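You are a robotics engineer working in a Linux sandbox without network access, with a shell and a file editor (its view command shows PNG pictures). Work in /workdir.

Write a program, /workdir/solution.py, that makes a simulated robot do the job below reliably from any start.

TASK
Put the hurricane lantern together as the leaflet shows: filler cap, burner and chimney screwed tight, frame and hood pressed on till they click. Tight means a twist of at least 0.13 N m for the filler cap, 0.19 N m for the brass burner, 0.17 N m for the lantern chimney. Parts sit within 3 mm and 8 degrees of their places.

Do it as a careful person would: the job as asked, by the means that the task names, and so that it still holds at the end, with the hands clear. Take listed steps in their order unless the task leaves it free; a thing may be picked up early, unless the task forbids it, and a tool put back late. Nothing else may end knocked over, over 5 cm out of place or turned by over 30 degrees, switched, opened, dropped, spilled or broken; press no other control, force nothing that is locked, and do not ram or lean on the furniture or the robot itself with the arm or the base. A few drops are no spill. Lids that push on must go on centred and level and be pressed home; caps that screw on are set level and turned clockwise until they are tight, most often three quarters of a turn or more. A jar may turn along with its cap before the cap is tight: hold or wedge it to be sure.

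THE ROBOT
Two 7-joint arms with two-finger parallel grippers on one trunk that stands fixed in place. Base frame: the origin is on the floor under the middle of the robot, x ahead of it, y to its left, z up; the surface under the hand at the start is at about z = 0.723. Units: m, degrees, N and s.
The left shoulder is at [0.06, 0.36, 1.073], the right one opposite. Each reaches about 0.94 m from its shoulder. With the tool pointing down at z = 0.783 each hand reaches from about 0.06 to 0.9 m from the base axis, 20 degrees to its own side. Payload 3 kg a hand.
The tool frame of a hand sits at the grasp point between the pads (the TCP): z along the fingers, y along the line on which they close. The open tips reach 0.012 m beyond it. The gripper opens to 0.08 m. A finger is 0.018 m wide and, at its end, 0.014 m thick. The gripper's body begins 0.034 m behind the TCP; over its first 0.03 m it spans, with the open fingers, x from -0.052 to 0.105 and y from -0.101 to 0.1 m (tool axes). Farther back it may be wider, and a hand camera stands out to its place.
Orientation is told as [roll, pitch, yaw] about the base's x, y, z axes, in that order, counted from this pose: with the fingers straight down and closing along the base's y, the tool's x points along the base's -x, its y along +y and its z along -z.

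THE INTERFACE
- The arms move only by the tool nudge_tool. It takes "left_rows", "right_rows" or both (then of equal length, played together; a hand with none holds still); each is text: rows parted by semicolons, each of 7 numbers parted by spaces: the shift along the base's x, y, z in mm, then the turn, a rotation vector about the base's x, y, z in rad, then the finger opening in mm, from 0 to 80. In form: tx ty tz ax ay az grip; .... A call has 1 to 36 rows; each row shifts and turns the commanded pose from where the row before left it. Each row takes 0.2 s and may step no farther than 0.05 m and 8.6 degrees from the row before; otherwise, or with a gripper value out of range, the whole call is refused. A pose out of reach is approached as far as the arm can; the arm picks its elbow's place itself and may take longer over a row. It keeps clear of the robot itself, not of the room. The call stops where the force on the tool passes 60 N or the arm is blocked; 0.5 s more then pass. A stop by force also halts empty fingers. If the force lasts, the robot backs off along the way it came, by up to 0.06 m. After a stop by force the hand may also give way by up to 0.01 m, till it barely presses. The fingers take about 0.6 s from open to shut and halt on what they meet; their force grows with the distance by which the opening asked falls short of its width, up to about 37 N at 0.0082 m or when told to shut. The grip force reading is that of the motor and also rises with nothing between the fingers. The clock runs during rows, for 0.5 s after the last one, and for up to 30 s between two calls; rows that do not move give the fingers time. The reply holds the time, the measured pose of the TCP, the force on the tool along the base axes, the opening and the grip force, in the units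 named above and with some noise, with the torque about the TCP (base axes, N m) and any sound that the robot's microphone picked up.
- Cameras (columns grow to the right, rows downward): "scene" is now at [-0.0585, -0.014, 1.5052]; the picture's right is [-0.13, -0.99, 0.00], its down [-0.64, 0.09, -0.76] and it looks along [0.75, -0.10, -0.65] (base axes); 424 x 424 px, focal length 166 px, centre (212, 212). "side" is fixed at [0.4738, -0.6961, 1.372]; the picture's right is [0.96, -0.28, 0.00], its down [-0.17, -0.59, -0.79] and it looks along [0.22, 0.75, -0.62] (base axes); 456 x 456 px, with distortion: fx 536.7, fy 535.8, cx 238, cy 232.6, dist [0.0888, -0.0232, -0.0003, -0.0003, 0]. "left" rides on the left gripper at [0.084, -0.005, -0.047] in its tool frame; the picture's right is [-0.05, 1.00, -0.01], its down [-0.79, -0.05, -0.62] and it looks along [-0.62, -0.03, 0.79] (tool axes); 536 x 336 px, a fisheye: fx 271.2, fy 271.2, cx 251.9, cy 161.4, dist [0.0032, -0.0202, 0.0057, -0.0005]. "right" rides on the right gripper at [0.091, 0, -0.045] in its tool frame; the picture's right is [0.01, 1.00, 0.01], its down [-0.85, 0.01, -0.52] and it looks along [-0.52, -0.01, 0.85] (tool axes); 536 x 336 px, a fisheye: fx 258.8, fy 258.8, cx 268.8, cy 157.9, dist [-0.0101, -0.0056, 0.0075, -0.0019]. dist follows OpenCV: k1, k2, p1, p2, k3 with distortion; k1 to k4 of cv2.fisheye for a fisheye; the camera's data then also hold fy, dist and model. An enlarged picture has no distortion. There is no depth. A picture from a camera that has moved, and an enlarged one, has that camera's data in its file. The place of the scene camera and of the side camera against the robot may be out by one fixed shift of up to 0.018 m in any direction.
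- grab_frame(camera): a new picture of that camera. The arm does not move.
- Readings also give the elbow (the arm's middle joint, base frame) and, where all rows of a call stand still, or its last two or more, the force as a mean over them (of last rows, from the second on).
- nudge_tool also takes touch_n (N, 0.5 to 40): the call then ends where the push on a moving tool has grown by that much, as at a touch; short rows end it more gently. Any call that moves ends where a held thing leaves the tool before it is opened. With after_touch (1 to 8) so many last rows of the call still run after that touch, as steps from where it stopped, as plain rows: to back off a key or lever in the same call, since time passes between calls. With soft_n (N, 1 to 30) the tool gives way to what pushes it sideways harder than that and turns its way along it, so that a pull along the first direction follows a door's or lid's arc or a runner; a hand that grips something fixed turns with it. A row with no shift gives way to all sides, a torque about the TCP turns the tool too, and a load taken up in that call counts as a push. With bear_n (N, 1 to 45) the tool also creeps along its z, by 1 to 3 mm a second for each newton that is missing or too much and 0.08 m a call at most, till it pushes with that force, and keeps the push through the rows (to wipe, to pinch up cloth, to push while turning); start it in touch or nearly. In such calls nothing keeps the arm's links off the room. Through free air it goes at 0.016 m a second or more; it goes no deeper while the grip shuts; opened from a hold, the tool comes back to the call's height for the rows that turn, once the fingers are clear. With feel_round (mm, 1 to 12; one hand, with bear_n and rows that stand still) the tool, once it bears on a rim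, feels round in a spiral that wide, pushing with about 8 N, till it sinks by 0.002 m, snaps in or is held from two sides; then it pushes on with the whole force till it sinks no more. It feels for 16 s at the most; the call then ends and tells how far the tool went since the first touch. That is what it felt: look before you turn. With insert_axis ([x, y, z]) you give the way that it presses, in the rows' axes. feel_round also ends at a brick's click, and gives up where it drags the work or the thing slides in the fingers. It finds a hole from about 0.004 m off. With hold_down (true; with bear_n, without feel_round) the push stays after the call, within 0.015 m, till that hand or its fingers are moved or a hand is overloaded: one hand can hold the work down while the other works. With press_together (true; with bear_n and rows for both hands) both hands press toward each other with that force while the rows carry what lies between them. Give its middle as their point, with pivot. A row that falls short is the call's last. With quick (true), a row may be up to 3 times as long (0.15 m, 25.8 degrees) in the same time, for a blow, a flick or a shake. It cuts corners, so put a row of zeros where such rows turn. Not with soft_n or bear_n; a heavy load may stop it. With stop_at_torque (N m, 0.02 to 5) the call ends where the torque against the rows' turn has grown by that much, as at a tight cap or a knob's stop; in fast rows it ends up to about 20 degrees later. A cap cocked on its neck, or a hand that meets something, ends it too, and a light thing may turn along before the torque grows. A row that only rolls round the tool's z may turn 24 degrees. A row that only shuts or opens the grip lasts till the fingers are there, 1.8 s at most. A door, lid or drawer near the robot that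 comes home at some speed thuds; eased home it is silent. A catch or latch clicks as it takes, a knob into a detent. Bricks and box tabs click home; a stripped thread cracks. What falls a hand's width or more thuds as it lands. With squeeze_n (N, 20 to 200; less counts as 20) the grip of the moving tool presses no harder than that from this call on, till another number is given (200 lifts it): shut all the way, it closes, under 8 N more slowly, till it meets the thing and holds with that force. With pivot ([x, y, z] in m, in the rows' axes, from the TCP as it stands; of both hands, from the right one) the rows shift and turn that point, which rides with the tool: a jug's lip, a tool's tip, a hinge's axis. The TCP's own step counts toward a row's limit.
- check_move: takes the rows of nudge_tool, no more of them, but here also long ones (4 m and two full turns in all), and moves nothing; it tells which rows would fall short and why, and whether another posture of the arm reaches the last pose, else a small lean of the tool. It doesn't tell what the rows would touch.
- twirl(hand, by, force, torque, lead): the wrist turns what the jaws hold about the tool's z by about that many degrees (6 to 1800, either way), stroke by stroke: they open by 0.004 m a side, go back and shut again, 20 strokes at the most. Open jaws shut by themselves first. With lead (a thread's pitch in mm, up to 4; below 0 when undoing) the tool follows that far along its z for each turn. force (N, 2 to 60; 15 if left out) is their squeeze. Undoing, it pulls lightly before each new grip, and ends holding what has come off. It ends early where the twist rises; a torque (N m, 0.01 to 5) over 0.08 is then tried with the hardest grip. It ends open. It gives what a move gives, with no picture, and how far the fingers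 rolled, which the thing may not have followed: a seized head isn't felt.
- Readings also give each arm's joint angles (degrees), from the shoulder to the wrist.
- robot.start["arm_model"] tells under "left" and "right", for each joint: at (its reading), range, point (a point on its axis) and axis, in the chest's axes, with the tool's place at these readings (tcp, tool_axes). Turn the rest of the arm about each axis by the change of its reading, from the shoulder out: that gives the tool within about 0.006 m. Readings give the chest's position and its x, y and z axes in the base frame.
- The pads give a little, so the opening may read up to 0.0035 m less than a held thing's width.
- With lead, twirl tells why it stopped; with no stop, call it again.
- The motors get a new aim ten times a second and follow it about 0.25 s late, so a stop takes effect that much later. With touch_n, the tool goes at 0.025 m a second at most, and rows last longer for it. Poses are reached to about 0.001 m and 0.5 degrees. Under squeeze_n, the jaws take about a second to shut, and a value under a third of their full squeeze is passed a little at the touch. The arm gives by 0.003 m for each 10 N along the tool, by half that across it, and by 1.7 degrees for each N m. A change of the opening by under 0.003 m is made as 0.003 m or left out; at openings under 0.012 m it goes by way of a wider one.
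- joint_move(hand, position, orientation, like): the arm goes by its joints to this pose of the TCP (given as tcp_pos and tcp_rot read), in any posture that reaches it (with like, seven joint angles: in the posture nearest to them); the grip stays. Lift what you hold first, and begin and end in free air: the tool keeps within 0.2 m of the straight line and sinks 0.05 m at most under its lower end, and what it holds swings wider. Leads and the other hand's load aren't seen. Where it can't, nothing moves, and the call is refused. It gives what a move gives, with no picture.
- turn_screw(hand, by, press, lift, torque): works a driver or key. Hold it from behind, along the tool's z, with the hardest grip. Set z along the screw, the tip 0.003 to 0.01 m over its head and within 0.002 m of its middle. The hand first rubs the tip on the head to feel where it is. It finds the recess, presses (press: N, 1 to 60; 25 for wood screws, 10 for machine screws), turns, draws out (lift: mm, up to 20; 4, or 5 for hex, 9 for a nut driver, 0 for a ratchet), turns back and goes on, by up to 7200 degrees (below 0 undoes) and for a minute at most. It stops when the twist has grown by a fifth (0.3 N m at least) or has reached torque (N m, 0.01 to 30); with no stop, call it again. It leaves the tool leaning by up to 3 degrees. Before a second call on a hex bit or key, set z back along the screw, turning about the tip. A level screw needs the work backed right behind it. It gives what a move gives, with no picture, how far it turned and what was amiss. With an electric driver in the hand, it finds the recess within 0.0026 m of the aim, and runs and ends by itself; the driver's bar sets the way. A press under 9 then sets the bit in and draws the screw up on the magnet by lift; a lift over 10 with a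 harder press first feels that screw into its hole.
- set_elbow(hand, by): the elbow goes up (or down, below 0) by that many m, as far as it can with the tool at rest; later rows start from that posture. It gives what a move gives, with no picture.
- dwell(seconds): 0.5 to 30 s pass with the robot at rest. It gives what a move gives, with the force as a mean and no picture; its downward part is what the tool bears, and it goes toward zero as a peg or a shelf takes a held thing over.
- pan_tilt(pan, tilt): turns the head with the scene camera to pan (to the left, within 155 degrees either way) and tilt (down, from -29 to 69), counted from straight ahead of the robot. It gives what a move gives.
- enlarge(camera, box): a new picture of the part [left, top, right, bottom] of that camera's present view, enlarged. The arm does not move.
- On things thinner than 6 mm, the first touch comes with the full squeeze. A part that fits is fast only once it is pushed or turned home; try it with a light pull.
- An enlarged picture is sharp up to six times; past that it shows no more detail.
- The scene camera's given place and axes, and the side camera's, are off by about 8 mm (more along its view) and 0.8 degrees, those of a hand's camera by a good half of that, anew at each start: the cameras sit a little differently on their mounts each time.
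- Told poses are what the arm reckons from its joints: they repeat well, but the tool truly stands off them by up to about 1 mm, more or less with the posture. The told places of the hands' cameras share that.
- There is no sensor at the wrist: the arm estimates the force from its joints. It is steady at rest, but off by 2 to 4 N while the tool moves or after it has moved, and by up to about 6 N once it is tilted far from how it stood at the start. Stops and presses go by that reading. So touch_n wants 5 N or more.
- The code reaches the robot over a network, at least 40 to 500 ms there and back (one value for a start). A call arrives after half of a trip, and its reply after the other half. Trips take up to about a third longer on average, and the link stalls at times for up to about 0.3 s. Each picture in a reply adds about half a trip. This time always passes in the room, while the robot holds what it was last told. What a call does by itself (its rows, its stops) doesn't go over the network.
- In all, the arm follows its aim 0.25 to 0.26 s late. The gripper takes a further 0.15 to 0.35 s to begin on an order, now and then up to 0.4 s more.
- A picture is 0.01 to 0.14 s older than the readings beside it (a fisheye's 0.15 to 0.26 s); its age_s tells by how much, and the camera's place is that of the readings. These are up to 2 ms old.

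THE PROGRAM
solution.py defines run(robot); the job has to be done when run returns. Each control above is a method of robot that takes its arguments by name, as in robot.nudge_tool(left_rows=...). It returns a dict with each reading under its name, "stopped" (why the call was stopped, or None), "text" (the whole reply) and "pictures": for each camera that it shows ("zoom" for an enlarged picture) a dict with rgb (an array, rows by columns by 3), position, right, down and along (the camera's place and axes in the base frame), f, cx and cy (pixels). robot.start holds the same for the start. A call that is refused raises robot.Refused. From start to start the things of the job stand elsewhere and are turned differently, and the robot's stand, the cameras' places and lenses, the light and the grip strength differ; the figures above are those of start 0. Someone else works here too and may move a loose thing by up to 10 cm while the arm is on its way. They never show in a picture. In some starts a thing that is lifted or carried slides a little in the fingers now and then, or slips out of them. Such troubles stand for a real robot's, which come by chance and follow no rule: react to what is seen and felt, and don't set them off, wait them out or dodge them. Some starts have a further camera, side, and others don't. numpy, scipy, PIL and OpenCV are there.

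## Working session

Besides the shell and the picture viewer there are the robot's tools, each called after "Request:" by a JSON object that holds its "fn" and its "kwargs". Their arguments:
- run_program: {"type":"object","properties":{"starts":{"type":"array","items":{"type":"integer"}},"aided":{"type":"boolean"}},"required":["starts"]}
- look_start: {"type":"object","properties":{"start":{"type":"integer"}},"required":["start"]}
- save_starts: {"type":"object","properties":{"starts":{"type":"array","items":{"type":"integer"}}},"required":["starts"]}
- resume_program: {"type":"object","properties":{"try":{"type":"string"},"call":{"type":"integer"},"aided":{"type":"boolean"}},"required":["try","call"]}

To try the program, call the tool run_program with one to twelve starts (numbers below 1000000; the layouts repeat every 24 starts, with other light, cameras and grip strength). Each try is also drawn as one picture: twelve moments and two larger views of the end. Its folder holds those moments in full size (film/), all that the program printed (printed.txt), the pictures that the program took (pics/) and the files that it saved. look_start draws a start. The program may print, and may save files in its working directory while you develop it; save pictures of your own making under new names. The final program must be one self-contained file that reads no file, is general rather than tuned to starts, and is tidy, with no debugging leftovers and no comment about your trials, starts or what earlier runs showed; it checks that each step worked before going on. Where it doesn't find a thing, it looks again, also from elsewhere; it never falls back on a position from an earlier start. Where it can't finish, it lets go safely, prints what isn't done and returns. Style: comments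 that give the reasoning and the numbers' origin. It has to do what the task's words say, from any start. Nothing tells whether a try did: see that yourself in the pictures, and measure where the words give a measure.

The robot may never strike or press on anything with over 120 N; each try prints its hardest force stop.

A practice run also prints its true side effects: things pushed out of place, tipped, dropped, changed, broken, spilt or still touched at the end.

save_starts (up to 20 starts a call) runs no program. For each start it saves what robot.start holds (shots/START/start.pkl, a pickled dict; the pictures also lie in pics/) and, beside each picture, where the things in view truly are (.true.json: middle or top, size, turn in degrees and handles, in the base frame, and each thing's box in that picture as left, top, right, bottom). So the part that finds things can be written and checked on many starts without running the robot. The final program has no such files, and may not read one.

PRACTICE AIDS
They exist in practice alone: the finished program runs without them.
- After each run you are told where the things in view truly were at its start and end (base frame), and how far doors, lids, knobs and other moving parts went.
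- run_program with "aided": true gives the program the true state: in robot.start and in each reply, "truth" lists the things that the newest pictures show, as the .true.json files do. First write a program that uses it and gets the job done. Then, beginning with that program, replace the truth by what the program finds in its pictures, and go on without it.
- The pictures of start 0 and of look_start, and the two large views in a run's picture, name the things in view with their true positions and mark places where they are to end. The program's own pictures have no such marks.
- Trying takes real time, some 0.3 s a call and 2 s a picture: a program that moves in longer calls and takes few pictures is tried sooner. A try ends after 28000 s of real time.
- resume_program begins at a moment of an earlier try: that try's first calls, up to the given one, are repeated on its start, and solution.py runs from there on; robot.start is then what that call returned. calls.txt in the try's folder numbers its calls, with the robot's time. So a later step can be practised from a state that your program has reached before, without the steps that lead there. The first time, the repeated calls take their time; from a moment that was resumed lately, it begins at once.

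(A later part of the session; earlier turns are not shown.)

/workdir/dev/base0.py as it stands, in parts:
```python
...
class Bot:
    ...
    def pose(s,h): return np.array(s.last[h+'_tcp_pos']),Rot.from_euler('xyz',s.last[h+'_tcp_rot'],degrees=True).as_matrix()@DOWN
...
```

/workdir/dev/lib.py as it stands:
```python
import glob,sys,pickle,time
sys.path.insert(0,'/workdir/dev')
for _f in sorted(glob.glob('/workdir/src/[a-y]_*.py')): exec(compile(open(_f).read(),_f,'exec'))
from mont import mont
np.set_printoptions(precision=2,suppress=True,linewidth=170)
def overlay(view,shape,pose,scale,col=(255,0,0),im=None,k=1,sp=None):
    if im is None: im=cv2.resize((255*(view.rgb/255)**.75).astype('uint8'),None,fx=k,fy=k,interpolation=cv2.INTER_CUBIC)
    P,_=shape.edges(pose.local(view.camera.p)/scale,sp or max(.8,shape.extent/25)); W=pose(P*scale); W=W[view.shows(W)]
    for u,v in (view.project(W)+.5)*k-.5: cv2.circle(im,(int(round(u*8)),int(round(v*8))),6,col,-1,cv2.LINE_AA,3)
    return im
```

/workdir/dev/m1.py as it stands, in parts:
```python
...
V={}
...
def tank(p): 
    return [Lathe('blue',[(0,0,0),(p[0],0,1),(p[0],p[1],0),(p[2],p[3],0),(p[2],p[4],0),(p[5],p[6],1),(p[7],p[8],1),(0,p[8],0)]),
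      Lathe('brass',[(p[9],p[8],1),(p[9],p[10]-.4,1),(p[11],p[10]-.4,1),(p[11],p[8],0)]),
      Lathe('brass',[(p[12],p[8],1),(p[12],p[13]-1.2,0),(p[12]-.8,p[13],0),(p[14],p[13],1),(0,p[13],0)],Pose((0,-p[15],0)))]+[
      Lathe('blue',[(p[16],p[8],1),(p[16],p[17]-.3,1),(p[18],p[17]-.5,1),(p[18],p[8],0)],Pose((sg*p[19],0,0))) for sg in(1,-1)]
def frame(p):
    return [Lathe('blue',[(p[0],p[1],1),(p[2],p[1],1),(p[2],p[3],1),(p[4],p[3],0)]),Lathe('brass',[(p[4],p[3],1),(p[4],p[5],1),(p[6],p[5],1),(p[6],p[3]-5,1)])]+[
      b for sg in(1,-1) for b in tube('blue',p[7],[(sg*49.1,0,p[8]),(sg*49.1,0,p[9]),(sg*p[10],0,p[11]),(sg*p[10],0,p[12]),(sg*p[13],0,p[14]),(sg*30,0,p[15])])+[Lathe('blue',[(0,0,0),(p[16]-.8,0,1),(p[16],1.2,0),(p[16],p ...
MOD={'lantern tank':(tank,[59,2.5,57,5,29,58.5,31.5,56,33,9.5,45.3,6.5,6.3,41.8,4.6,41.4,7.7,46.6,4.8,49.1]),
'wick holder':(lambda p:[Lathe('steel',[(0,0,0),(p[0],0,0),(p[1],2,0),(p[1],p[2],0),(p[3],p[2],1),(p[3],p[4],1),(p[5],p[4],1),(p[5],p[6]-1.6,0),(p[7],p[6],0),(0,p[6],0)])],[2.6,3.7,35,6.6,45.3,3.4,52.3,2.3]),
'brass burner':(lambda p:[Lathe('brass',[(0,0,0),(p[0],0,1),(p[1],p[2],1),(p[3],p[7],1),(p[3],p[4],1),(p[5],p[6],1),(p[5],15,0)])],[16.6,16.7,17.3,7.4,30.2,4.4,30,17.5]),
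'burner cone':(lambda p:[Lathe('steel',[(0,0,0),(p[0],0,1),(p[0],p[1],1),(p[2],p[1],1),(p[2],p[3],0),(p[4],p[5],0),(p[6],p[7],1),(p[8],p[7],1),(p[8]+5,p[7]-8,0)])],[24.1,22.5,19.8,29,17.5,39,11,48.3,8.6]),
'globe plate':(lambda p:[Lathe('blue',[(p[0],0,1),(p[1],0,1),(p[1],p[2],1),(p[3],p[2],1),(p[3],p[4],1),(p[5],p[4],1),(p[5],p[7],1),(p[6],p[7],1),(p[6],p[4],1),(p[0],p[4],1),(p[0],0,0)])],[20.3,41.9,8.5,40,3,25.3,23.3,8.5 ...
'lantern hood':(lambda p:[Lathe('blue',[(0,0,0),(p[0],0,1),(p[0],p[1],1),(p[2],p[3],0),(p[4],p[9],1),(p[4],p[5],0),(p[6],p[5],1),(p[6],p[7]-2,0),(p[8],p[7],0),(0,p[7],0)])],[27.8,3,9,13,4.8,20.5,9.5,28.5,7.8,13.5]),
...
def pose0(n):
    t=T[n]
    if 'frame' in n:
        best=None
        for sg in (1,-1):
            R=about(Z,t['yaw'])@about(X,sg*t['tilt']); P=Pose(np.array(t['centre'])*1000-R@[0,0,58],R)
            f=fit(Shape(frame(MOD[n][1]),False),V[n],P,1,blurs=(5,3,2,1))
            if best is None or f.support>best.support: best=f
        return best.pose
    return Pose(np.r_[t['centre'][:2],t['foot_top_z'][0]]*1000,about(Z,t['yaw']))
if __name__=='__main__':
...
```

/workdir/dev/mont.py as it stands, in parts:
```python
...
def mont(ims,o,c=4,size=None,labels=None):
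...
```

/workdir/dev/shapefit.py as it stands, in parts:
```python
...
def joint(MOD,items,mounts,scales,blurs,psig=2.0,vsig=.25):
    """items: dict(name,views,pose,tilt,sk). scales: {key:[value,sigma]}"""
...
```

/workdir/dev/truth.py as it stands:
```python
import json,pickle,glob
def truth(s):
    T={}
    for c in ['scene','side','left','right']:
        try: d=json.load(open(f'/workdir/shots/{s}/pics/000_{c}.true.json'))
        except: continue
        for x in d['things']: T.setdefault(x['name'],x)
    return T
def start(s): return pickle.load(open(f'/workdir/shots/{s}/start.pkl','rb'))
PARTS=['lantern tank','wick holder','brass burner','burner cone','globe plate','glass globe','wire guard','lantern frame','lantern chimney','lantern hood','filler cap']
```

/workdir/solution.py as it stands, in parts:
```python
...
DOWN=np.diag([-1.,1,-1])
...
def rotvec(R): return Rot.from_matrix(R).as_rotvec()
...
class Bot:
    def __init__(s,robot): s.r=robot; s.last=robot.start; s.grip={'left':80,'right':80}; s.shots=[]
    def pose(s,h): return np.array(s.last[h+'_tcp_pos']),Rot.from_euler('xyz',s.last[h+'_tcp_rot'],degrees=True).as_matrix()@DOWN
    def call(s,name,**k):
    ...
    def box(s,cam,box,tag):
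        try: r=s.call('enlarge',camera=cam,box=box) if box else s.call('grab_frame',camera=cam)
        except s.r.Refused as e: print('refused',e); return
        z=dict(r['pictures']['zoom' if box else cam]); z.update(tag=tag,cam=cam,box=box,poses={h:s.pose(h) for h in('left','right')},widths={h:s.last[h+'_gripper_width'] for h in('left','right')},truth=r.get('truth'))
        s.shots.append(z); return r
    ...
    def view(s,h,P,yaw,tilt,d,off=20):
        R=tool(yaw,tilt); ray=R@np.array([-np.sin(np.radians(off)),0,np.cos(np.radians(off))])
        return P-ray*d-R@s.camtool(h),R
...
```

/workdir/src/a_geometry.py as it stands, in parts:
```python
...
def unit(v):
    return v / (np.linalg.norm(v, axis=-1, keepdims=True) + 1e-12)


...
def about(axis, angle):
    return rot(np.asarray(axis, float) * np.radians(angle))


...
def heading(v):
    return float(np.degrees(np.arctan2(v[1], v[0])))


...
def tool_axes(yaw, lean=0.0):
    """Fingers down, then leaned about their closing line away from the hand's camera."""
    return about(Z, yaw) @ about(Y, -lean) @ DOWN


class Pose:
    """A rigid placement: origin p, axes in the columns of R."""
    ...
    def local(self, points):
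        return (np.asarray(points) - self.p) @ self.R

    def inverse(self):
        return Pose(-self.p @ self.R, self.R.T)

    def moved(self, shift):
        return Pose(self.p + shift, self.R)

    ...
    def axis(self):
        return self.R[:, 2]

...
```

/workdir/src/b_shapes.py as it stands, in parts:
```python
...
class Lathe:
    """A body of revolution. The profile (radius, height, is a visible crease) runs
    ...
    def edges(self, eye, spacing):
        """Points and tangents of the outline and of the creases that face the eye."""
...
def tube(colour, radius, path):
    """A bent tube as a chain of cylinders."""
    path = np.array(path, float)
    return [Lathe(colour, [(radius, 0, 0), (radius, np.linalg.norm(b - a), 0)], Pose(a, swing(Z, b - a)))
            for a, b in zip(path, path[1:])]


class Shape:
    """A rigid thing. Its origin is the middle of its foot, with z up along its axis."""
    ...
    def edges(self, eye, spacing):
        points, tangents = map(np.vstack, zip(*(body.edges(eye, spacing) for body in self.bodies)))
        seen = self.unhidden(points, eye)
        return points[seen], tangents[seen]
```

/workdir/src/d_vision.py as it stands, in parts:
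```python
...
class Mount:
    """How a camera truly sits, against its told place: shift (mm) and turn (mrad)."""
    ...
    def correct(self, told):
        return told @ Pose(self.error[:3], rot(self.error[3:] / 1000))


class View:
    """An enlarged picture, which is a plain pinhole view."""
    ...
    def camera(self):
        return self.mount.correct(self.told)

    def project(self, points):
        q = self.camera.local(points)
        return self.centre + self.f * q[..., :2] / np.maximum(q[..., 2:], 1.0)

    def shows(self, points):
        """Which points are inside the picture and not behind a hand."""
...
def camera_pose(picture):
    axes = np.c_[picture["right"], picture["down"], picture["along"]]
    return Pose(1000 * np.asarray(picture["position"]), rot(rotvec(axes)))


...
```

View /workdir/view/a.png

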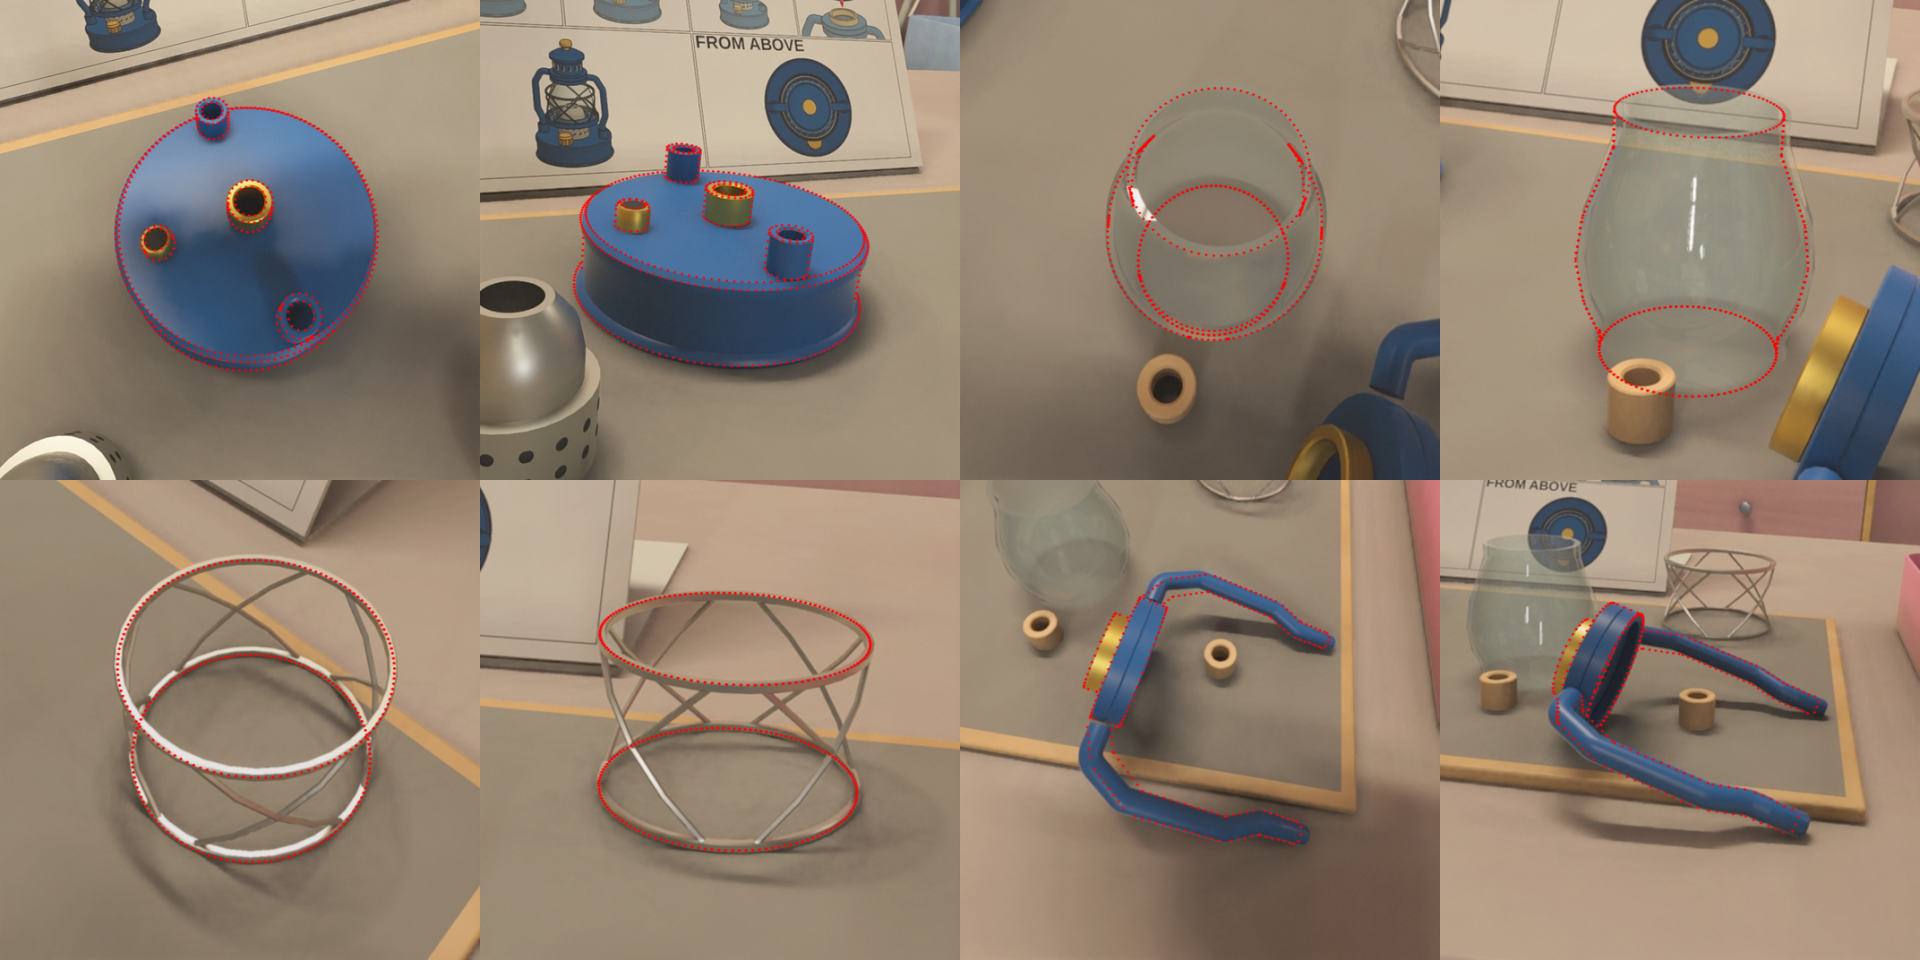

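```bash
cd /workdir/dev; cat > m3.py <<'E'
from m1 import *
P,E=pickle.load(open('mod.pkl','rb'))
for h in M: M[h].error=E[h]
def rect(v,pose,x0,x1,z0,z1,k):
    u,w=np.meshgrid(np.arange(x0*k,x1*k)/k,np.arange(z1*k,z0*k,-1)/k)
    uv=v.project(pose(u[...,None]*X+w[...,None]*Z)).astype('float32')
    im=cv2.remap(v.rgb,uv,None,cv2.INTER_CUBIC); im=(255*(im/255)**.7).astype('uint8')
    for a in range(-100,101,5):
        for b in range(-100,z1,5):
            cv2.circle(im,((a-x0)*k,(z1-b)*k),2 if a%10==0 and b%10==0 else 1,(255,0,0) if a%50==0 or b%50==0 else (255,255,255),-1)
    return im
if __name__=='__main__':
    n='lantern frame'; F=fit(Shape(frame(P[n]),False),V[n],pose0(n),1)
    a=rect(V[n][4],F.pose,-65,65,-5,120,6)
    n='globe plate'; F=fit(Shape(MOD[n][0](MOD[n][1])),V[n],pose0(n),1,tilt=.01); v=V[n][3]
    b=rect(v,Pose(F.pose.p,about(Z,heading(F.pose.p-v.camera.p)-90)),-45,5,-22,28,15)
    n='wire guard'; F=fit(Shape(MOD[n][0]([38,1.4,47.7])),V[n],pose0(n),1,tilt=.01); v=V[n][2]
    c=rect(v,Pose(F.pose.p,about(Z,heading(F.pose.p-v.camera.p)-90)),-45,5,-15,65,9)
    cv2.imwrite('/workdir/view/a.png',np.hstack([a,b,np.pad(c,((0,30),(0,0),(0,0)))])[...,::-1])
E
python3 m3.py
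```

```text
(no output)
```

View /workdir/view/a.png

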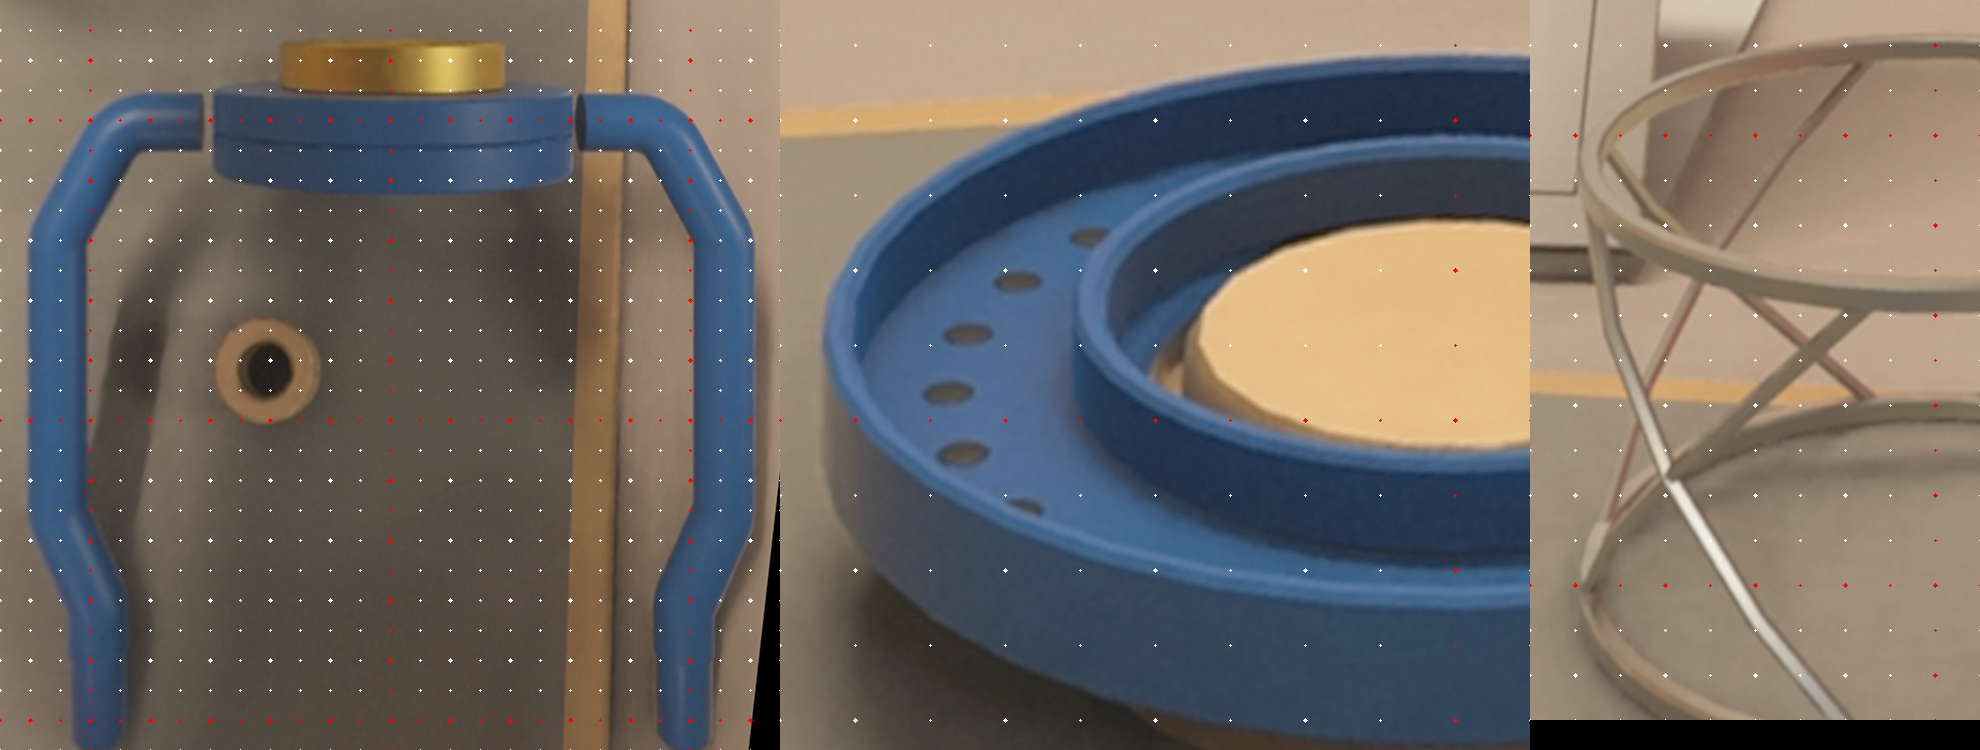

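```bash
cd /workdir/dev; cat > m2.py <<'E'
from m1 import *
from shapefit import joint
P,E=pickle.load(open('mod.pkl','rb'))
for h in M: M[h].error=E[h]
MOD['lantern frame']=(frame,[26,95.5,29.7,109,18.3,116.5,15,4.9,14.5,23.5,55.5,38.5,85,44,104.3,104.3,4.4])
MOD['wire guard'][1][2]=47.7
for n in ('burner cone','lantern hood'): MOD[n]=(MOD[n][0],P[n])
MOD['lantern tank']=(tank,[60,2,57.5,5,28,59.0,29.8,57.1,32.0,9.7,44.4,6.7,6.3,40.8,4.6,41.3,7.7,46.2,4.9,49.0])
items=[]
for n,(f,p) in MOD.items():
    sh=Shape(f(p),n not in('lantern tank','lantern frame')); tl=5 if 'frame' in n else .05
    items.append(dict(name=n,views=V[n],pose=fit(sh,V[n],pose0(n),1.0,tilt=tl).pose,tilt=tl,sk=0))
joint(MOD,items,list(M.values()),{0:[1,1e-5]},[1.2]*3+[.7]*3+[.4]*3,psig=.001)
print(joint(MOD,items,list(M.values()),{0:[1,1e-5]},[.4]*10+[.25]*8))
for h in M: print(M[h].error)
ims=[]
for it in items:
    n=it['name']; f,p=MOD[n]; sh=Shape(f(p)); print(n,np.round(p,1).tolist(),it['pose'](sh.middle)-np.array(T[n]['centre'])*1000,it['dv'].std(0))
    if n in('lantern frame','wire guard','globe plate','glass globe'): ims+=[overlay(V[n][k],sh,it['pose'],1)[::-1,::-1] for k in((0,2) if 'guard' in n else (0,3))]
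pickle.dump(({n:MOD[n][1] for n in MOD},{h:M[h].error for h in M}),open('mod2.pkl','wb'))
mont(ims,'a.png',4,size=480)
E
time python3 m2.py
```

```text
{'lantern tank': 0.68, 'wick holder': 0.72, 'brass burner': 0.64, 'burner cone': 0.74, 'globe plate': 0.6, 'lantern hood': 0.83, 'filler cap': 0.77, 'glass globe': 0.48, 'lantern chimney': 0.72, 'wire guard': 0.46, 'lantern frame': 0.69}
[ 0.12 -0.87 -1.24 -8.5   6.73 -7.53]
[ 3.15 -1.24 -5.77 -3.59  3.75 -7.29]
lantern tank [60.2, 0.3, 57.4, 5.0, 27.9, 58.9, 28.7, 57.0, 30.9, 9.7, 43.3, 6.7, 6.3, 39.7, 4.6, 41.2, 7.7, 45.1, 4.9, 48.9] [-0.43  0.2   0.38] [0.35 0.38 0.23]
wick holder [3.1, 3.7, 34.6, 6.4, 45.3, 3.4, 51.0, 2.3] [-0.9   0.81  0.84] [0.03 0.25 0.08]
brass burner [16.5, 16.4, 17.6, 7.4, 29.8, 4.3, 29.5, 18.1] [-0.54  0.59  0.3 ] [0.08 0.11 0.05]
burner cone [23.9, 24.6, 19.7, 31.8, 17.7, 40.8, 11.0, 48.6, 8.5] [-0.77  0.87 -0.07] [0.19 0.27 0.1 ]
globe plate [20.3, 41.5, 8.0, 39.6, 2.2, 25.1, 23.1, 8.0] [-1.01  0.7  -0.53] [0.12 0.22 0.1 ]
lantern hood [27.7, 3.8, 10.1, 14.8, 4.7, 21.0, 9.5, 28.7, 7.4, 13.6] [-0.27  1.18 -0.72] [0.11 0.11 0.05]
filler cap [10.9, 11.9, 9.8, 14.6, 11.0] [-1.19  1.04 -0.07] [0.14 0.16 0.12]
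glass globe [28.5, 5.9, 32.7, 15.4, 34.7, 28.0, 33.0, 40.8, 24.6, 65.1, 2.4, 72.7] [-0.12  0.59  0.79] [0.08 0.33 0.15]
lantern chimney [23.3, 21.9, 22.2, 24.6, 6.6, 32.2, 5.6, 24.7] [-0.15  0.02  1.43] [0.32 0.49 0.12]
wire guard [37.5, 1.7, 47.6] [-0.96  0.45  0.07] [0.06 0.19 0.28]
lantern frame [29.3, 95.6, 29.2, 108.8, 18.1, 116.5, 17.7, 4.7, 14.5, 23.1, 55.5, 38.2, 84.1, 45.0, 102.8, 103.4, 4.3] [-0.12  0.73  0.29] [0.13 0.27 0.18]
real	0m16.683s
user	0m22.386s
sys	0m0.643s
```

```bash
cd /workdir/dev; cat > m4.py <<'E'
from m3 import *
def rect(v,pose,e,x0,x1,z0,z1,k,g):
    u,w=np.meshgrid(np.arange(x0*k,x1*k)/k,np.arange(z0*k,z1*k)/k)
    uv=v.project(pose(u[...,None]*e+w[...,None]*Z)).astype('float32')
    im=cv2.remap(v.rgb,uv,None,cv2.INTER_CUBIC); im=(255*(im/255)**.7).astype('uint8')
    for a in range(-200,201,g):
        for b in range(-300,z1,g):
            cv2.circle(im,((a-x0)*k,(b-z0)*k),1,(0,255,0) if a%50==0 or b%50==0 else (255,255,255),-1)
    return im
P,E=pickle.load(open('mod2.pkl','rb')); M['right'].error=E['right']
def tp(i): p,R=S[i]['poses']['left']; return Pose(p*1000,R)
v=lambda i:View(S[i],M['right'])
mont([rect(v(64),tp(64),X,-80,130,-220,20,3,10),rect(v(68),tp(68),Y,-110,110,-220,20,3,10),rect(v(67),tp(67),Y,20,80,-45,20,10,5)],'a.png',3)
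E
python3 m4.py
```

```text
(no output)
```

View /workdir/view/a.png

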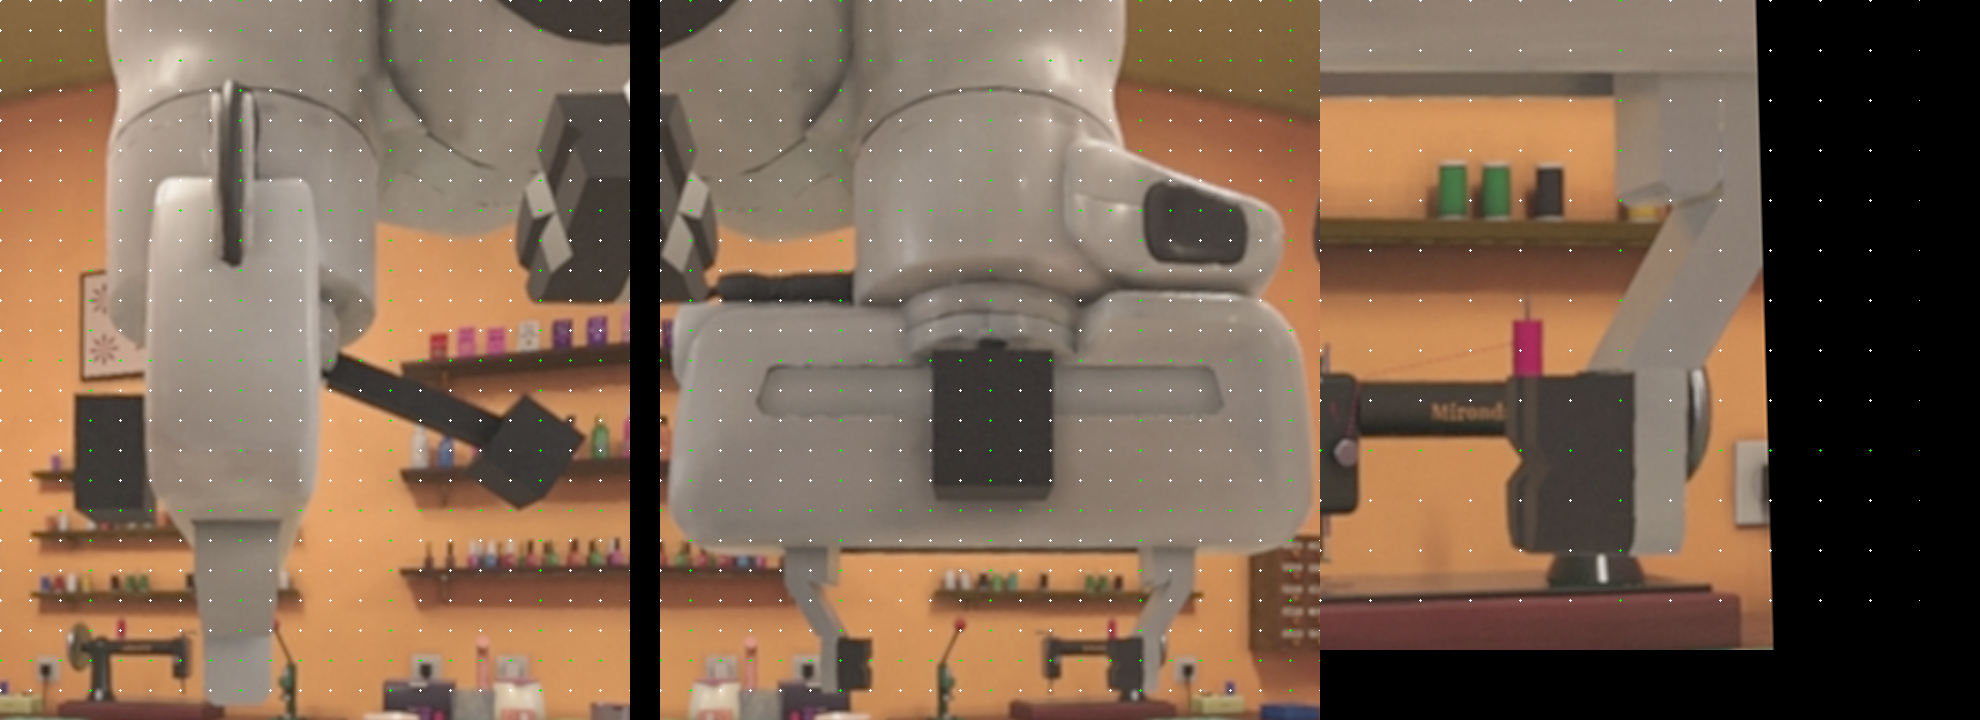

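```bash
cd /workdir; cat > src/c_parts.py <<'E'
# --------------------------------------------------------------------------------------
# The lantern's parts, measured in close-ups of a lantern whose tank is 118 mm across.
# All parts of one lantern share one scale, which is measured on the tank.
# --------------------------------------------------------------------------------------

SOCKET_X = 48.9  # the frame's two sockets lie on the tank's x axis,
FILLER_Y = -41.2  # the filler neck on its y axis


def hoop(height):
    turns = np.radians(np.arange(-90, 316, 45))
    return Lathe("steel", [(37.8 + 1.5 * np.cos(a), height + 1.5 * np.sin(a), 0) for a in turns])


def frame_leg(side):
    path = [(SOCKET_X, 14.5), (SOCKET_X, 23.1), (55.5, 38.2), (55.5, 84.1), (45.0, 103.0), (30.0, 103.4)]
    pin = Lathe("blue", [(0, 0, 0), (3.5, 0, 1), (4.3, 1.2, 0), (4.3, 14.5, 0)], Pose(side * SOCKET_X * X))
    return [pin] + tube("blue", 4.7, [(side * x, 0, z) for x, z in path])


SHAPES = {
    "tank": Shape([
        Lathe("blue", [(0, 0, 0), (59.6, 0, 1), (59.6, 2, 0), (57.4, 6, 0), (57.4, 28.9, 0), (58.9, 29.7, 1),
                       (57.0, 31.9, 1), (0, 31.9, 0)]),
        Lathe("brass", [(9.7, 31.9, 1), (9.7, 43.9, 1), (6.7, 43.9, 1), (6.7, 31.9, 0)]),
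        Lathe("brass", [(6.3, 31.9, 1), (6.3, 39.5, 0), (5.5, 40.7, 0), (4.6, 40.7, 1), (0, 40.7, 0)],
              Pose(FILLER_Y * Y)),
        *(Lathe("blue", [(7.7, 31.9, 1), (7.7, 45.8, 1), (4.9, 45.6, 1), (4.9, 31.9, 0)], Pose(side * SOCKET_X * X))
          for side in (1, -1))], is_round=False),
    "cap": Shape([Lathe("brass", [(0, 0, 0), (10.9, 0, 1), (11.0, 11.9, 0), (9.8, 14.5, 1), (0, 14.5, 0)])]),
    "burner": Shape([Lathe("brass", [(0, 0, 0), (16.5, 0, 1), (16.4, 17.8, 1), (7.4, 18.3, 1), (7.4, 30.0, 1),
                                     (4.3, 29.7, 1), (4.3, 15, 0)])]),
    "wick": Shape([
        Lathe("steel", [(0, 0, 0), (3.0, 0, 0), (3.7, 2, 0), (3.7, 35.2, 0)]),
        Lathe("brass", [(3.7, 35.2, 0), (6.4, 35.2, 1), (6.4, 45.9, 1), (3.4, 45.9, 1)]),
        Lathe("dark", [(3.4, 45.9, 0), (3.4, 50.0, 0), (2.3, 51.6, 0), (0, 51.6, 0)])]),
    "cone": Shape([Lathe("steel", [(0, 0, 0), (23.9, 0, 1), (23.9, 24.6, 1), (19.7, 24.6, 1), (19.7, 31.8, 0),
                                   (17.7, 40.8, 0), (11.0, 48.6, 1), (8.5, 48.6, 1)]),
                   Lathe("dark", [(8.5, 48.6, 0), (0, 48.6, 0)])]),
    "plate": Shape([Lathe("blue", [(20.3, 0, 1), (41.5, 0, 1), (41.5, 8.2, 1), (39.6, 8.2, 1), (39.6, 2.4, 1),
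                                   (25.1, 2.4, 1), (25.1, 8.2, 1), (23.1, 8.2, 1), (23.1, 2.4, 1), (20.3, 2.4, 1),
                                   (20.3, 0, 0)])]),
    "globe": Shape([Lathe("glass", [(26.1, 0, 1), (28.5, 0, 1), (28.5, 5.9, 0), (32.7, 15.4, 0), (34.7, 28.0, 0),
                                    (33.0, 40.8, 0), (24.6, 65.1, 0), (24.6, 72.5, 1), (22.2, 72.5, 1),
                                    (22.2, 65.1, 0), (30.6, 40.8, 0), (32.3, 28.0, 0), (30.3, 15.4, 0),
                                    (26.1, 5.9, 0), (26.1, 0, 0)])]),
    "guard": Shape([hoop(1.5), hoop(47.6)]),
    "frame": Shape([
        Lathe("blue", [(26.0, 95.6, 1), (29.3, 95.6, 1), (29.3, 108.8, 1), (18.1, 108.8, 0)]),
        Lathe("brass", [(18.1, 108.8, 1), (18.1, 116.3, 1), (15.0, 116.3, 1), (15.0, 103.8, 0)]),
        *frame_leg(1), *frame_leg(-1)], is_round=False),
    "chimney": Shape([Lathe("blue", [(0, 0, 0), (23.3, 0, 1), (23.3, 21.9, 0), (22.2, 24.6, 1), (6.6, 24.7, 1)]),
                      Lathe("steel", [(6.6, 24.7, 0), (6.6, 30.6, 0), (5.6, 32.2, 1), (0, 32.2, 0)])]),
    "hood": Shape([Lathe("blue", [(0, 0, 0), (27.7, 0, 1), (27.7, 3.8, 1), (10.1, 14.3, 0), (4.7, 14.3, 1)]),
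                   Lathe("brass", [(4.7, 14.3, 0), (4.7, 21.0, 0), (9.5, 21.0, 1), (9.5, 26.7, 0), (7.4, 28.7, 0),
                                   (0, 28.7, 0)])]),
}
E
cat > src/e_arms.py <<'E'
# --------------------------------------------------------------------------------------
# The arms: their reach, their bulk, their moves and their cameras.
# --------------------------------------------------------------------------------------

class Trouble(Exception):
    """A step did not go as planned."""


class Box:
    def __init__(self, pose, low, high):
        self.pose, self.low, self.high = pose, np.minimum(low, high), np.maximum(low, high)

    def hides(self, points, eye, margin=1.5):
        p = self.pose.local(points)
        ray = self.pose.local(eye) - p + 1e-9
        a, b = (self.low - margin - p) / ray, (self.high + margin - p) / ray
        return np.maximum(np.minimum(a, b).max(-1), 0) < np.minimum(np.maximum(a, b).min(-1), 1)


# Corners in tool axes, from the data sheet and from pictures that one hand took of the other.
# A finger's y counts from its pad's face.
FINGER = [((-9, 0, -8), (9, 14.5, 12)), ((-10, 5, -17), (10, 21, -8)), ((-10.5, 7, -36), (10.5, 26, -17))]
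PALM = [((-21, -102, -105), (21, 102, -34)), ((-53, -18, -90), (0, 18, -45)),
        ((-46, -46, -270), (46, 46, -100)), ((-75, 0, -155), (0, 75, -105))]
CAMERA = [((72, -22, -92), (116, 22, -47)), ((20, -8, -105), (80, 8, -65))]


def finger_corners(opening):
    return [[(x, side * (y + opening / 2), z) for x, y, z in corners] for corners in FINGER for side in (1, -1)]


class Link:
    """The line to the robot, with its newest readings."""

    def __init__(self, robot):
        self.robot, self.readings = robot, robot.start

    def call(self, name, **arguments):
        try:
            reply = getattr(self.robot, name)(**arguments)
        except self.robot.Refused as refusal:
            raise Trouble(f"{name} was refused: {refusal}")
        if "left_tcp_pos" in reply:
            self.readings = reply
        return reply


class Arm:
    def __init__(self, link, name):
        self.link, self.name = link, name
        self.side = 1 if name == "left" else -1
        self.opening = 80.0
        start = link.robot.start
        chest = Pose(1000 * np.array(start["chest position"]), np.array(start["chest axes"]).T)
        model = start["arm_model"][name]
        self.zero = np.radians(model["at"])
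        self.low, self.high = np.radians(model["range"]).T
        self.pivots = chest(1000 * np.array(model["point"]))
        self.axes = unit(np.array(model["axis"])) @ chest.R.T
        self.zero_tool = chest @ Pose(1000 * np.array(model["tcp"]), np.array(model["tool_axes"]).T)
        self.shoulder = self.pivots[0]
        self.lens = start["pictures"][name]
        self.camera_seat = self.pose.inverse() @ camera_pose(self.lens)
        self.mount = Mount()

    # ---- readings

    def read(self, what):
        return np.array(self.link.readings[f"{self.name}_{what}"], float)

    @property
    def pose(self):
        turn = Rotation.from_euler("xyz", self.read("tcp_rot"), degrees=True).as_matrix()
        return Pose(1000 * self.read("tcp_pos"), turn @ DOWN)

    @property
    def width(self):
        return 1000 * float(self.read("gripper_width"))

    def bearing(self, point):
        return heading(point - self.shoulder)

    # ---- moves

    def rows(self, poses, step, turn):
        rows, last = [], self.pose
        for pose in poses:
            distance, angle = last.gap(pose)
            count = max(1, int(np.ceil(max(distance / step, angle / turn))))
            rows += [np.r_[pose.p - last.p, rotvec(pose.R @ last.R.T)] / count] * count
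            last = pose
        return rows

    def text(self, rows):
        return ";".join(" ".join(f"{value:.5f}" for value in (*row, self.opening)) for row in rows)

    def play(self, rows, **options):
        for first in range(0, len(rows), 36):
            reply = self.link.call("nudge_tool", **{f"{self.name}_rows": self.text(rows[first:first + 36])}, **options)
            if reply["stopped"]:
                break
        return reply

    def move(self, *poses, step=35.0, turn=8.0, rest=0, **options):
        return self.play(self.rows(poses, step, turn) + [np.zeros(6)] * rest, **options)

    def jaws(self, opening, **options):
        self.opening = float(np.clip(opening, 0, 80))
        return self.play([np.zeros(6)], **options)

    # ---- pictures

    def look(self, point, radius, others=()):
        """An enlarged picture of the ball round a point, or None if that is out of the camera's view."""
        q = self.mount.correct(self.pose @ self.camera_seat).local(point)
        off_axis = np.arctan2(np.hypot(q[0], q[1]), q[2])
        u, v = np.array([self.lens["cx"], self.lens["cy"]]) + self.lens["f"] * off_axis * unit(q[:2])
        height, width = self.lens["rgb"].shape[:2]
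        if not (0 < u < width and 0 < v < height):
            return None
        half = np.clip(self.lens["f"] * np.arctan(radius / np.linalg.norm(q)), width / 12, height / 2)
        half = min(half, u, width - u)
        tall = min(half, v, height - v)  # the picture comes square, so a flat box keeps the middle
        box = [int(u - half), int(v - tall), int(u + half), int(v + tall)]
        picture = self.link.call("enlarge", camera=self.name, box=box)["pictures"]["zoom"]
        boxes = [Box(arm.pose, *corners) for arm in (self, *others) for corners in finger_corners(arm.width) + PALM]
        return View(picture, self.mount, boxes)
E
cat > dev/dbg.py <<'E'
import pickle, time, re
np.set_printoptions(precision=2,suppress=True,linewidth=200)
NAMES={'tank':'lantern tank','cap':'filler cap','burner':'brass burner','wick':'wick holder','cone':'burner cone','plate':'globe plate','globe':'glass globe','guard':'wire guard','frame':'lantern frame','chimney':'lantern chimney','hood':'lantern hood'}
TRUTH={}; LOG=open('log.txt','w'); NCALL=[0]; SHOTS=[]
def log(*a): print(*a,file=LOG,flush=True)
def tpose(n):
    t=TRUTH[NAMES[n]]; return Pose(np.r_[t['centre'][:2],t['foot_top_z'][0]]*1000,about(Z,t['yaw']))
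def tstr(*ns): return ' | '.join(f"{n} {[round(v*1000) for v in t['centre']]} yaw {t['yaw']} tilt {t['tilt']} z {[round(v*1000) for v in t['foot_top_z']]}" for n in ns for t in [TRUTH.get(NAMES[n])] if t)
_call=Link.call
def _dcall(self,name,**k):
    if not TRUTH: TRUTH.update({t['name']:t for t in self.robot.start.get('truth',[])})
    NCALL[0]+=1
    r=_call(self,name,**k)
    TRUTH.update({t['name']:t for t in r.get('truth',[])})
    if name not in('enlarge','grab_frame'):
        extra=[l for l in r['text'].split('\n') if not re.match(r'(t:|left_|right_|chest|head pan|left joints|right joints)',l)]
        hs=[k['hand']] if 'hand' in k else [h for h in('left','right') if h+'_rows' in k]
        o={a:b for a,b in k.items() if not a.endswith('rows') and a!='hand'}
        s=' '.join(f"{h[0]} {np.array(r[h+'_tcp_pos'])*1000} {np.array(r[h+'_tcp_rot'])} F{np.array(r[h+'_wrist_force'])} M{np.array(r[h+'_wrist_torque'])} w{1000*r[h+'_gripper_width']:.1f} g{r[h+'_gripper_force']}" for h in hs if h+'_tcp_pos' in r)
        log(f"  #{NCALL[0]} {name[:5]} t{r.get('t')}",o or '',re.sub(r'\s+',' ',s),extra or '')
    return r
Link.call=_dcall
def overlay(view,items,name):
    im=(255*(view.rgb/255)**.75).astype('uint8').copy()
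    for (shape,pose,scale),col in zip(items,[(255,0,0),(0,255,0),(255,255,0)]):
        P,_=shape.edges(pose.local(view.camera.p)/scale,max(1,shape.extent/20)); W=pose(P*scale); W=W[view.shows(W)]
        for u,v in view.project(W): cv2.circle(im,(int(round(u*8)),int(round(v*8))),6,col,-1,cv2.LINE_AA,3)
    cv2.imwrite(f'o_{NCALL[0]:03d}_{name}.jpg',im[::-1,::-1,::-1])
E
cat > dev/p0.py <<'E'
SC=[1.0]
def viewpose(a,P,yaw,lean,d,off=20):
    R=tool_axes(yaw,lean); ray=R@np.array([-np.sin(np.radians(off)),0,np.cos(np.radians(off))])
    return Pose(P-ray*d-R@a.camera_seat.p,R)
def travel(a,pose,z=900,**k):
    p0=a.pose; z=max(z,min(p0.p[2],pose.p[2]))
    return a.move(Pose([*p0.p[:2],max(z,p0.p[2])],p0.R),Pose([*pose.p[:2],max(z,pose.p[2])],pose.R),pose,**k)
def settle(a,pose):
    for _ in range(2):
        if a.pose.gap(pose)[0]>.35: a.move(pose)
def calibrate(a,guess,leans=0):
    c=guess(SHAPES['tank'].middle); az=a.bearing(c); vs=[]
    for dy,lean,d,off in [(0,0,200,20),(-60*a.side,0,200,20),(50*a.side,0,200,20),(0,30,260,28)]:
        a.move(viewpose(a,c,az+dy,lean,d,off),rest=2); vs.append(a.look(c,75))
    F=fit(SHAPES['tank'],vs,guess,SC[0],blurs=(5,3,2,1.2,.7,.4,.25),tilt=.05,scale_spread=.03,mount=a.mount)
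    log('calib',a.name,F.pose.p,heading(F.pose.R[:,0]),F.scale,F.support,a.mount.error,tstr('tank')); SC[0]=F.scale
    for i,v in enumerate(vs): overlay(v,[(SHAPES['tank'],F.pose,F.scale)],f'cal{i}')
    return F.pose
def see(a,n,guess,tilt=.05,shift=5,views=(),tag='',shape=None,rad=None):
    sh=shape or SHAPES[n]; v=a.look(guess(sh.middle),rad or sh.extent+8)
    F=fit(sh,[*views,v],guess,SC[0],tilt=tilt,shift=shift); overlay(v,[(sh,F.pose,SC[0])],n+tag)
    log('see',n,tag,F.pose.p,'d',F.pose.p-guess.p,'axis',np.degrees(F.pose.axis[:2]),round(F.support,2),tstr(n))
    return F.pose,v
def locate(a,n,guess,tilt=.05,d=200,shape=None):
    c=guess((shape or SHAPES[n]).middle); az=a.bearing(c)
    travel(a,viewpose(a,c,az-25,10,d,28),rest=2); P,v=see(a,n,guess,tilt,shape=shape)
    a.move(viewpose(a,c,az+25,10,d,28),rest=2); return see(a,n,P,tilt,views=[v],shape=shape)[0]
def grab(a,g,opening,**k):
    a.opening=opening; travel(a,g.moved(25*Z)); a.move(g,step=10); settle(a,g); a.jaws(0,**k)
def snap(link,P,name,rad=90):
    pic=link.robot.start['pictures']['side']; q=camera_pose(pic).local(P); u,v=np.array([pic['cx'],pic['cy']])+pic['f']*q[:2]/q[2]; h=pic['f']*rad/q[2]
    z=link.call('enlarge',camera='side',box=[int(max(0,u-h)),int(max(0,v-h)),int(min(456,u+h)),int(min(456,v+h))])['pictures']['zoom']
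    cv2.imwrite(f'o_{NCALL[0]:03d}_{name}.jpg',z['rgb'][...,::-1])
E
cat > dev/p1.py <<'E'
def run(robot):
    link=Link(robot); L,R=Arm(link,'left'),Arm(link,'right')
    R.move(Pose([450,-400,1000],tool_axes(0)))
    T=calibrate(L,tpose('tank')); s=SC[0]
    az=L.bearing(T.p); g=Pose(T(s*31.9*Z)+14*Z,tool_axes(az,0))
    grab(L,g,32); link.call('dwell',seconds=.5)
    L.move(L.pose.moved(8*Z),step=4,rest=3); snap(link,T.p,'lift'); log(tstr('tank'))
    d=np.array([-65,-30,0]); L.move(L.pose.moved(d),step=15); L.move(g.moved(d-3*Z),touch_n=8); L.jaws(40)
    T=locate(L,'tank',T.moved(d))
    for n,gz,op,seat,top in (('cap',13.5,36,FILLER_Y*Y,40.7),('burner',14,46,0*Y,43.9)):
        P=locate(L,n,tpose(n)); g=Pose(P(gz*Z),tool_axes(L.bearing(P.p)))
        grab(L,g,op); held=L.pose.inverse()@P
        tgt=T(s*(seat+top*Z)); yaw=L.bearing(tgt)
        if n=='cap': yaw=yaw+(heading(T.R[:,1])-yaw+90)%180-90
        H=Pose(tgt+(gz+12)*Z,tool_axes(yaw)); travel(L,H,z=850,rest=2)
        P,_=see(L,n,L.pose@held,tilt=3,shift=1.5,tag='held'); held=L.pose.inverse()@P; log('held',held.p)
        see(L,'tank',T,tag='hover')
        H=Pose(tgt+(gz+1)*Z,H.R); L.move(H,step=6); settle(L,H)
        L.move(H.moved(-12*Z),step=1,touch_n=6); link.call('dwell',seconds=.5)
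        P,_=see(L,n,L.pose@held,tilt=3,shift=1.5,tag='on'); log('depth',(tgt-P.p))
        for k in range(2):
            link.call('twirl',hand='left',by=400,force=25,torque=.25,lead=2)
            L.opening=L.width; see(L,n,tpose(n),tilt=3,tag='tw'); log(tstr('tank'))
        L.jaws(op); T=locate(L,'tank',T); log(tstr(n))
E
cat > build.sh <<'E'
#!/bin/bash
cd /workdir; (for f in src/[a-y]_*.py "$@"; do cat $f; echo; echo; done) > solution.py; python3 -m py_compile solution.py
E
cat > dev/ov.py <<'E'
import sys,glob,re,cv2; from mont import mont
d=sorted(glob.glob(f'/workdir/runs/{sys.argv[1]}*'))[-1]
fs=[f for f in sorted(glob.glob(d+'/o_*.jpg')) if re.search(sys.argv[2],f.split('/')[-1])]
size=int(sys.argv[3]) if len(sys.argv)>3 else 400
mont([cv2.imread(f)[...,::-1] for f in fs],'a.png',min(len(fs),max(1,1700//size)),size=size,labels=[f.split('/')[-1][2:-4] for f in fs])
E
chmod +x build.sh; ./build.sh dev/dbg.py dev/p0.py dev/p1.py
```

```text
(no output)
```

Request:
{"fn": "run_program", "kwargs": {"starts": [20], "aided": true}}

```text
start 20: the program crashed; ended at 57 s after 43 calls; force stops 0; side effects: the hand isn't clear of hl tank; picture: runs/007_start20/film.png
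truly, at the start (base frame, m): lantern tank middle [0.784, 0.091, 0.75], turned -172.0 degrees; wick holder middle [0.843, 0.235, 0.753], turned -144.0 degrees; burner cone middle [0.7, 0.179, 0.751], turned -173.0 degrees; globe plate middle [0.766, 0.33, 0.743], turned 48.0 degrees; glass globe middle [0.73, -0.104, 0.763], turned -10.0 degrees; wire guard middle [0.861, -0.177, 0.751], turned 148.0 degrees; filler cap middle [0.682, 0.287, 0.734], turned -130.0 degrees; brass burner middle [0.592, 0.222, 0.742], turned 95.0 degrees; lantern frame middle [0.672, -0.208, 0.745], turned -180.0 degrees; lantern chimney middle [0.648, 0.0, 0.743], turned -35.0 degrees; lantern hood middle [0.55, 0.032, 0.735], turned 105.0 degrees
truly, at the end (base frame, m): lantern tank middle [0.72, 0.053, 0.75], turned -173.0 degrees; wick holder middle [0.834, 0.208, 0.733], turned 165.0 degrees; burner cone middle [0.7, 0.172, 0.751], turned -173.0 degrees; globe plate middle [0.766, 0.322, 0.743], turned 48.0 degrees; glass globe middle [0.731, -0.111, 0.763], turned -10.0 degrees; wire guard middle [0.862, -0.184, 0.751], turned 148.0 degrees; filler cap middle [0.742, 0.212, 0.734], turned -128.0 degrees; brass burner middle [0.592, 0.214, 0.742], turned 95.0 degrees; lantern frame middle [0.672, -0.215, 0.745], turned 179.0 degrees; lantern chimney middle [0.649, -0.008, 0.743], turned -34.0 degrees; lantern hood middle [0.55, 0.032, 0.735], turned 105.0 degrees; grey felt board middle [0.745, 0.052, 0.743], turned -84.0 degrees; lantern leaflet middle [1.011, 0.106, 0.853], turned -82.0 degrees; teal pile middle [0.721, 0.528, 0.77], turned -84.0 degrees; folded baby t-shirt middle [0.728, 0.527, 0.75], turned -84.0 degrees; folded baby t-shirt middle [0.723, 0.528,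 0.73], turned -85.0 degrees
Traceback (most recent call last):
  File "solution.py", line 633, in run
    L.opening=L.width; see(L,n,tpose(n),tilt=3,tag='tw'); log(tstr('tank'))
                       ~~~^^^^^^^^^^^^^^^^^^^^^^^^^^^^^^
  File "solution.py", line 596, in see
    F=fit(sh,[*views,v],guess,SC[0],tilt=tilt,shift=shift); overlay(v,[(sh,F.pose,SC[0])],n+tag)
  File "solution.py", line 383, in fit
    matches = [Match(view, shape, pose, scale, 2.5 * blur) for view in views]
               ~~~~~^^^^^^^^^^^^^^^^^^^^^^^^^^^^^^^^^^^^^^
  File "solution.py", line 345, in __init__
    points, tangents = shape.edges(pose.local(view.camera.p) / scale, max(0.7, shape.extent / 35))
                                              ^^^^^^^^^^^
AttributeError: 'NoneType' object has no attribute 'camera'
```

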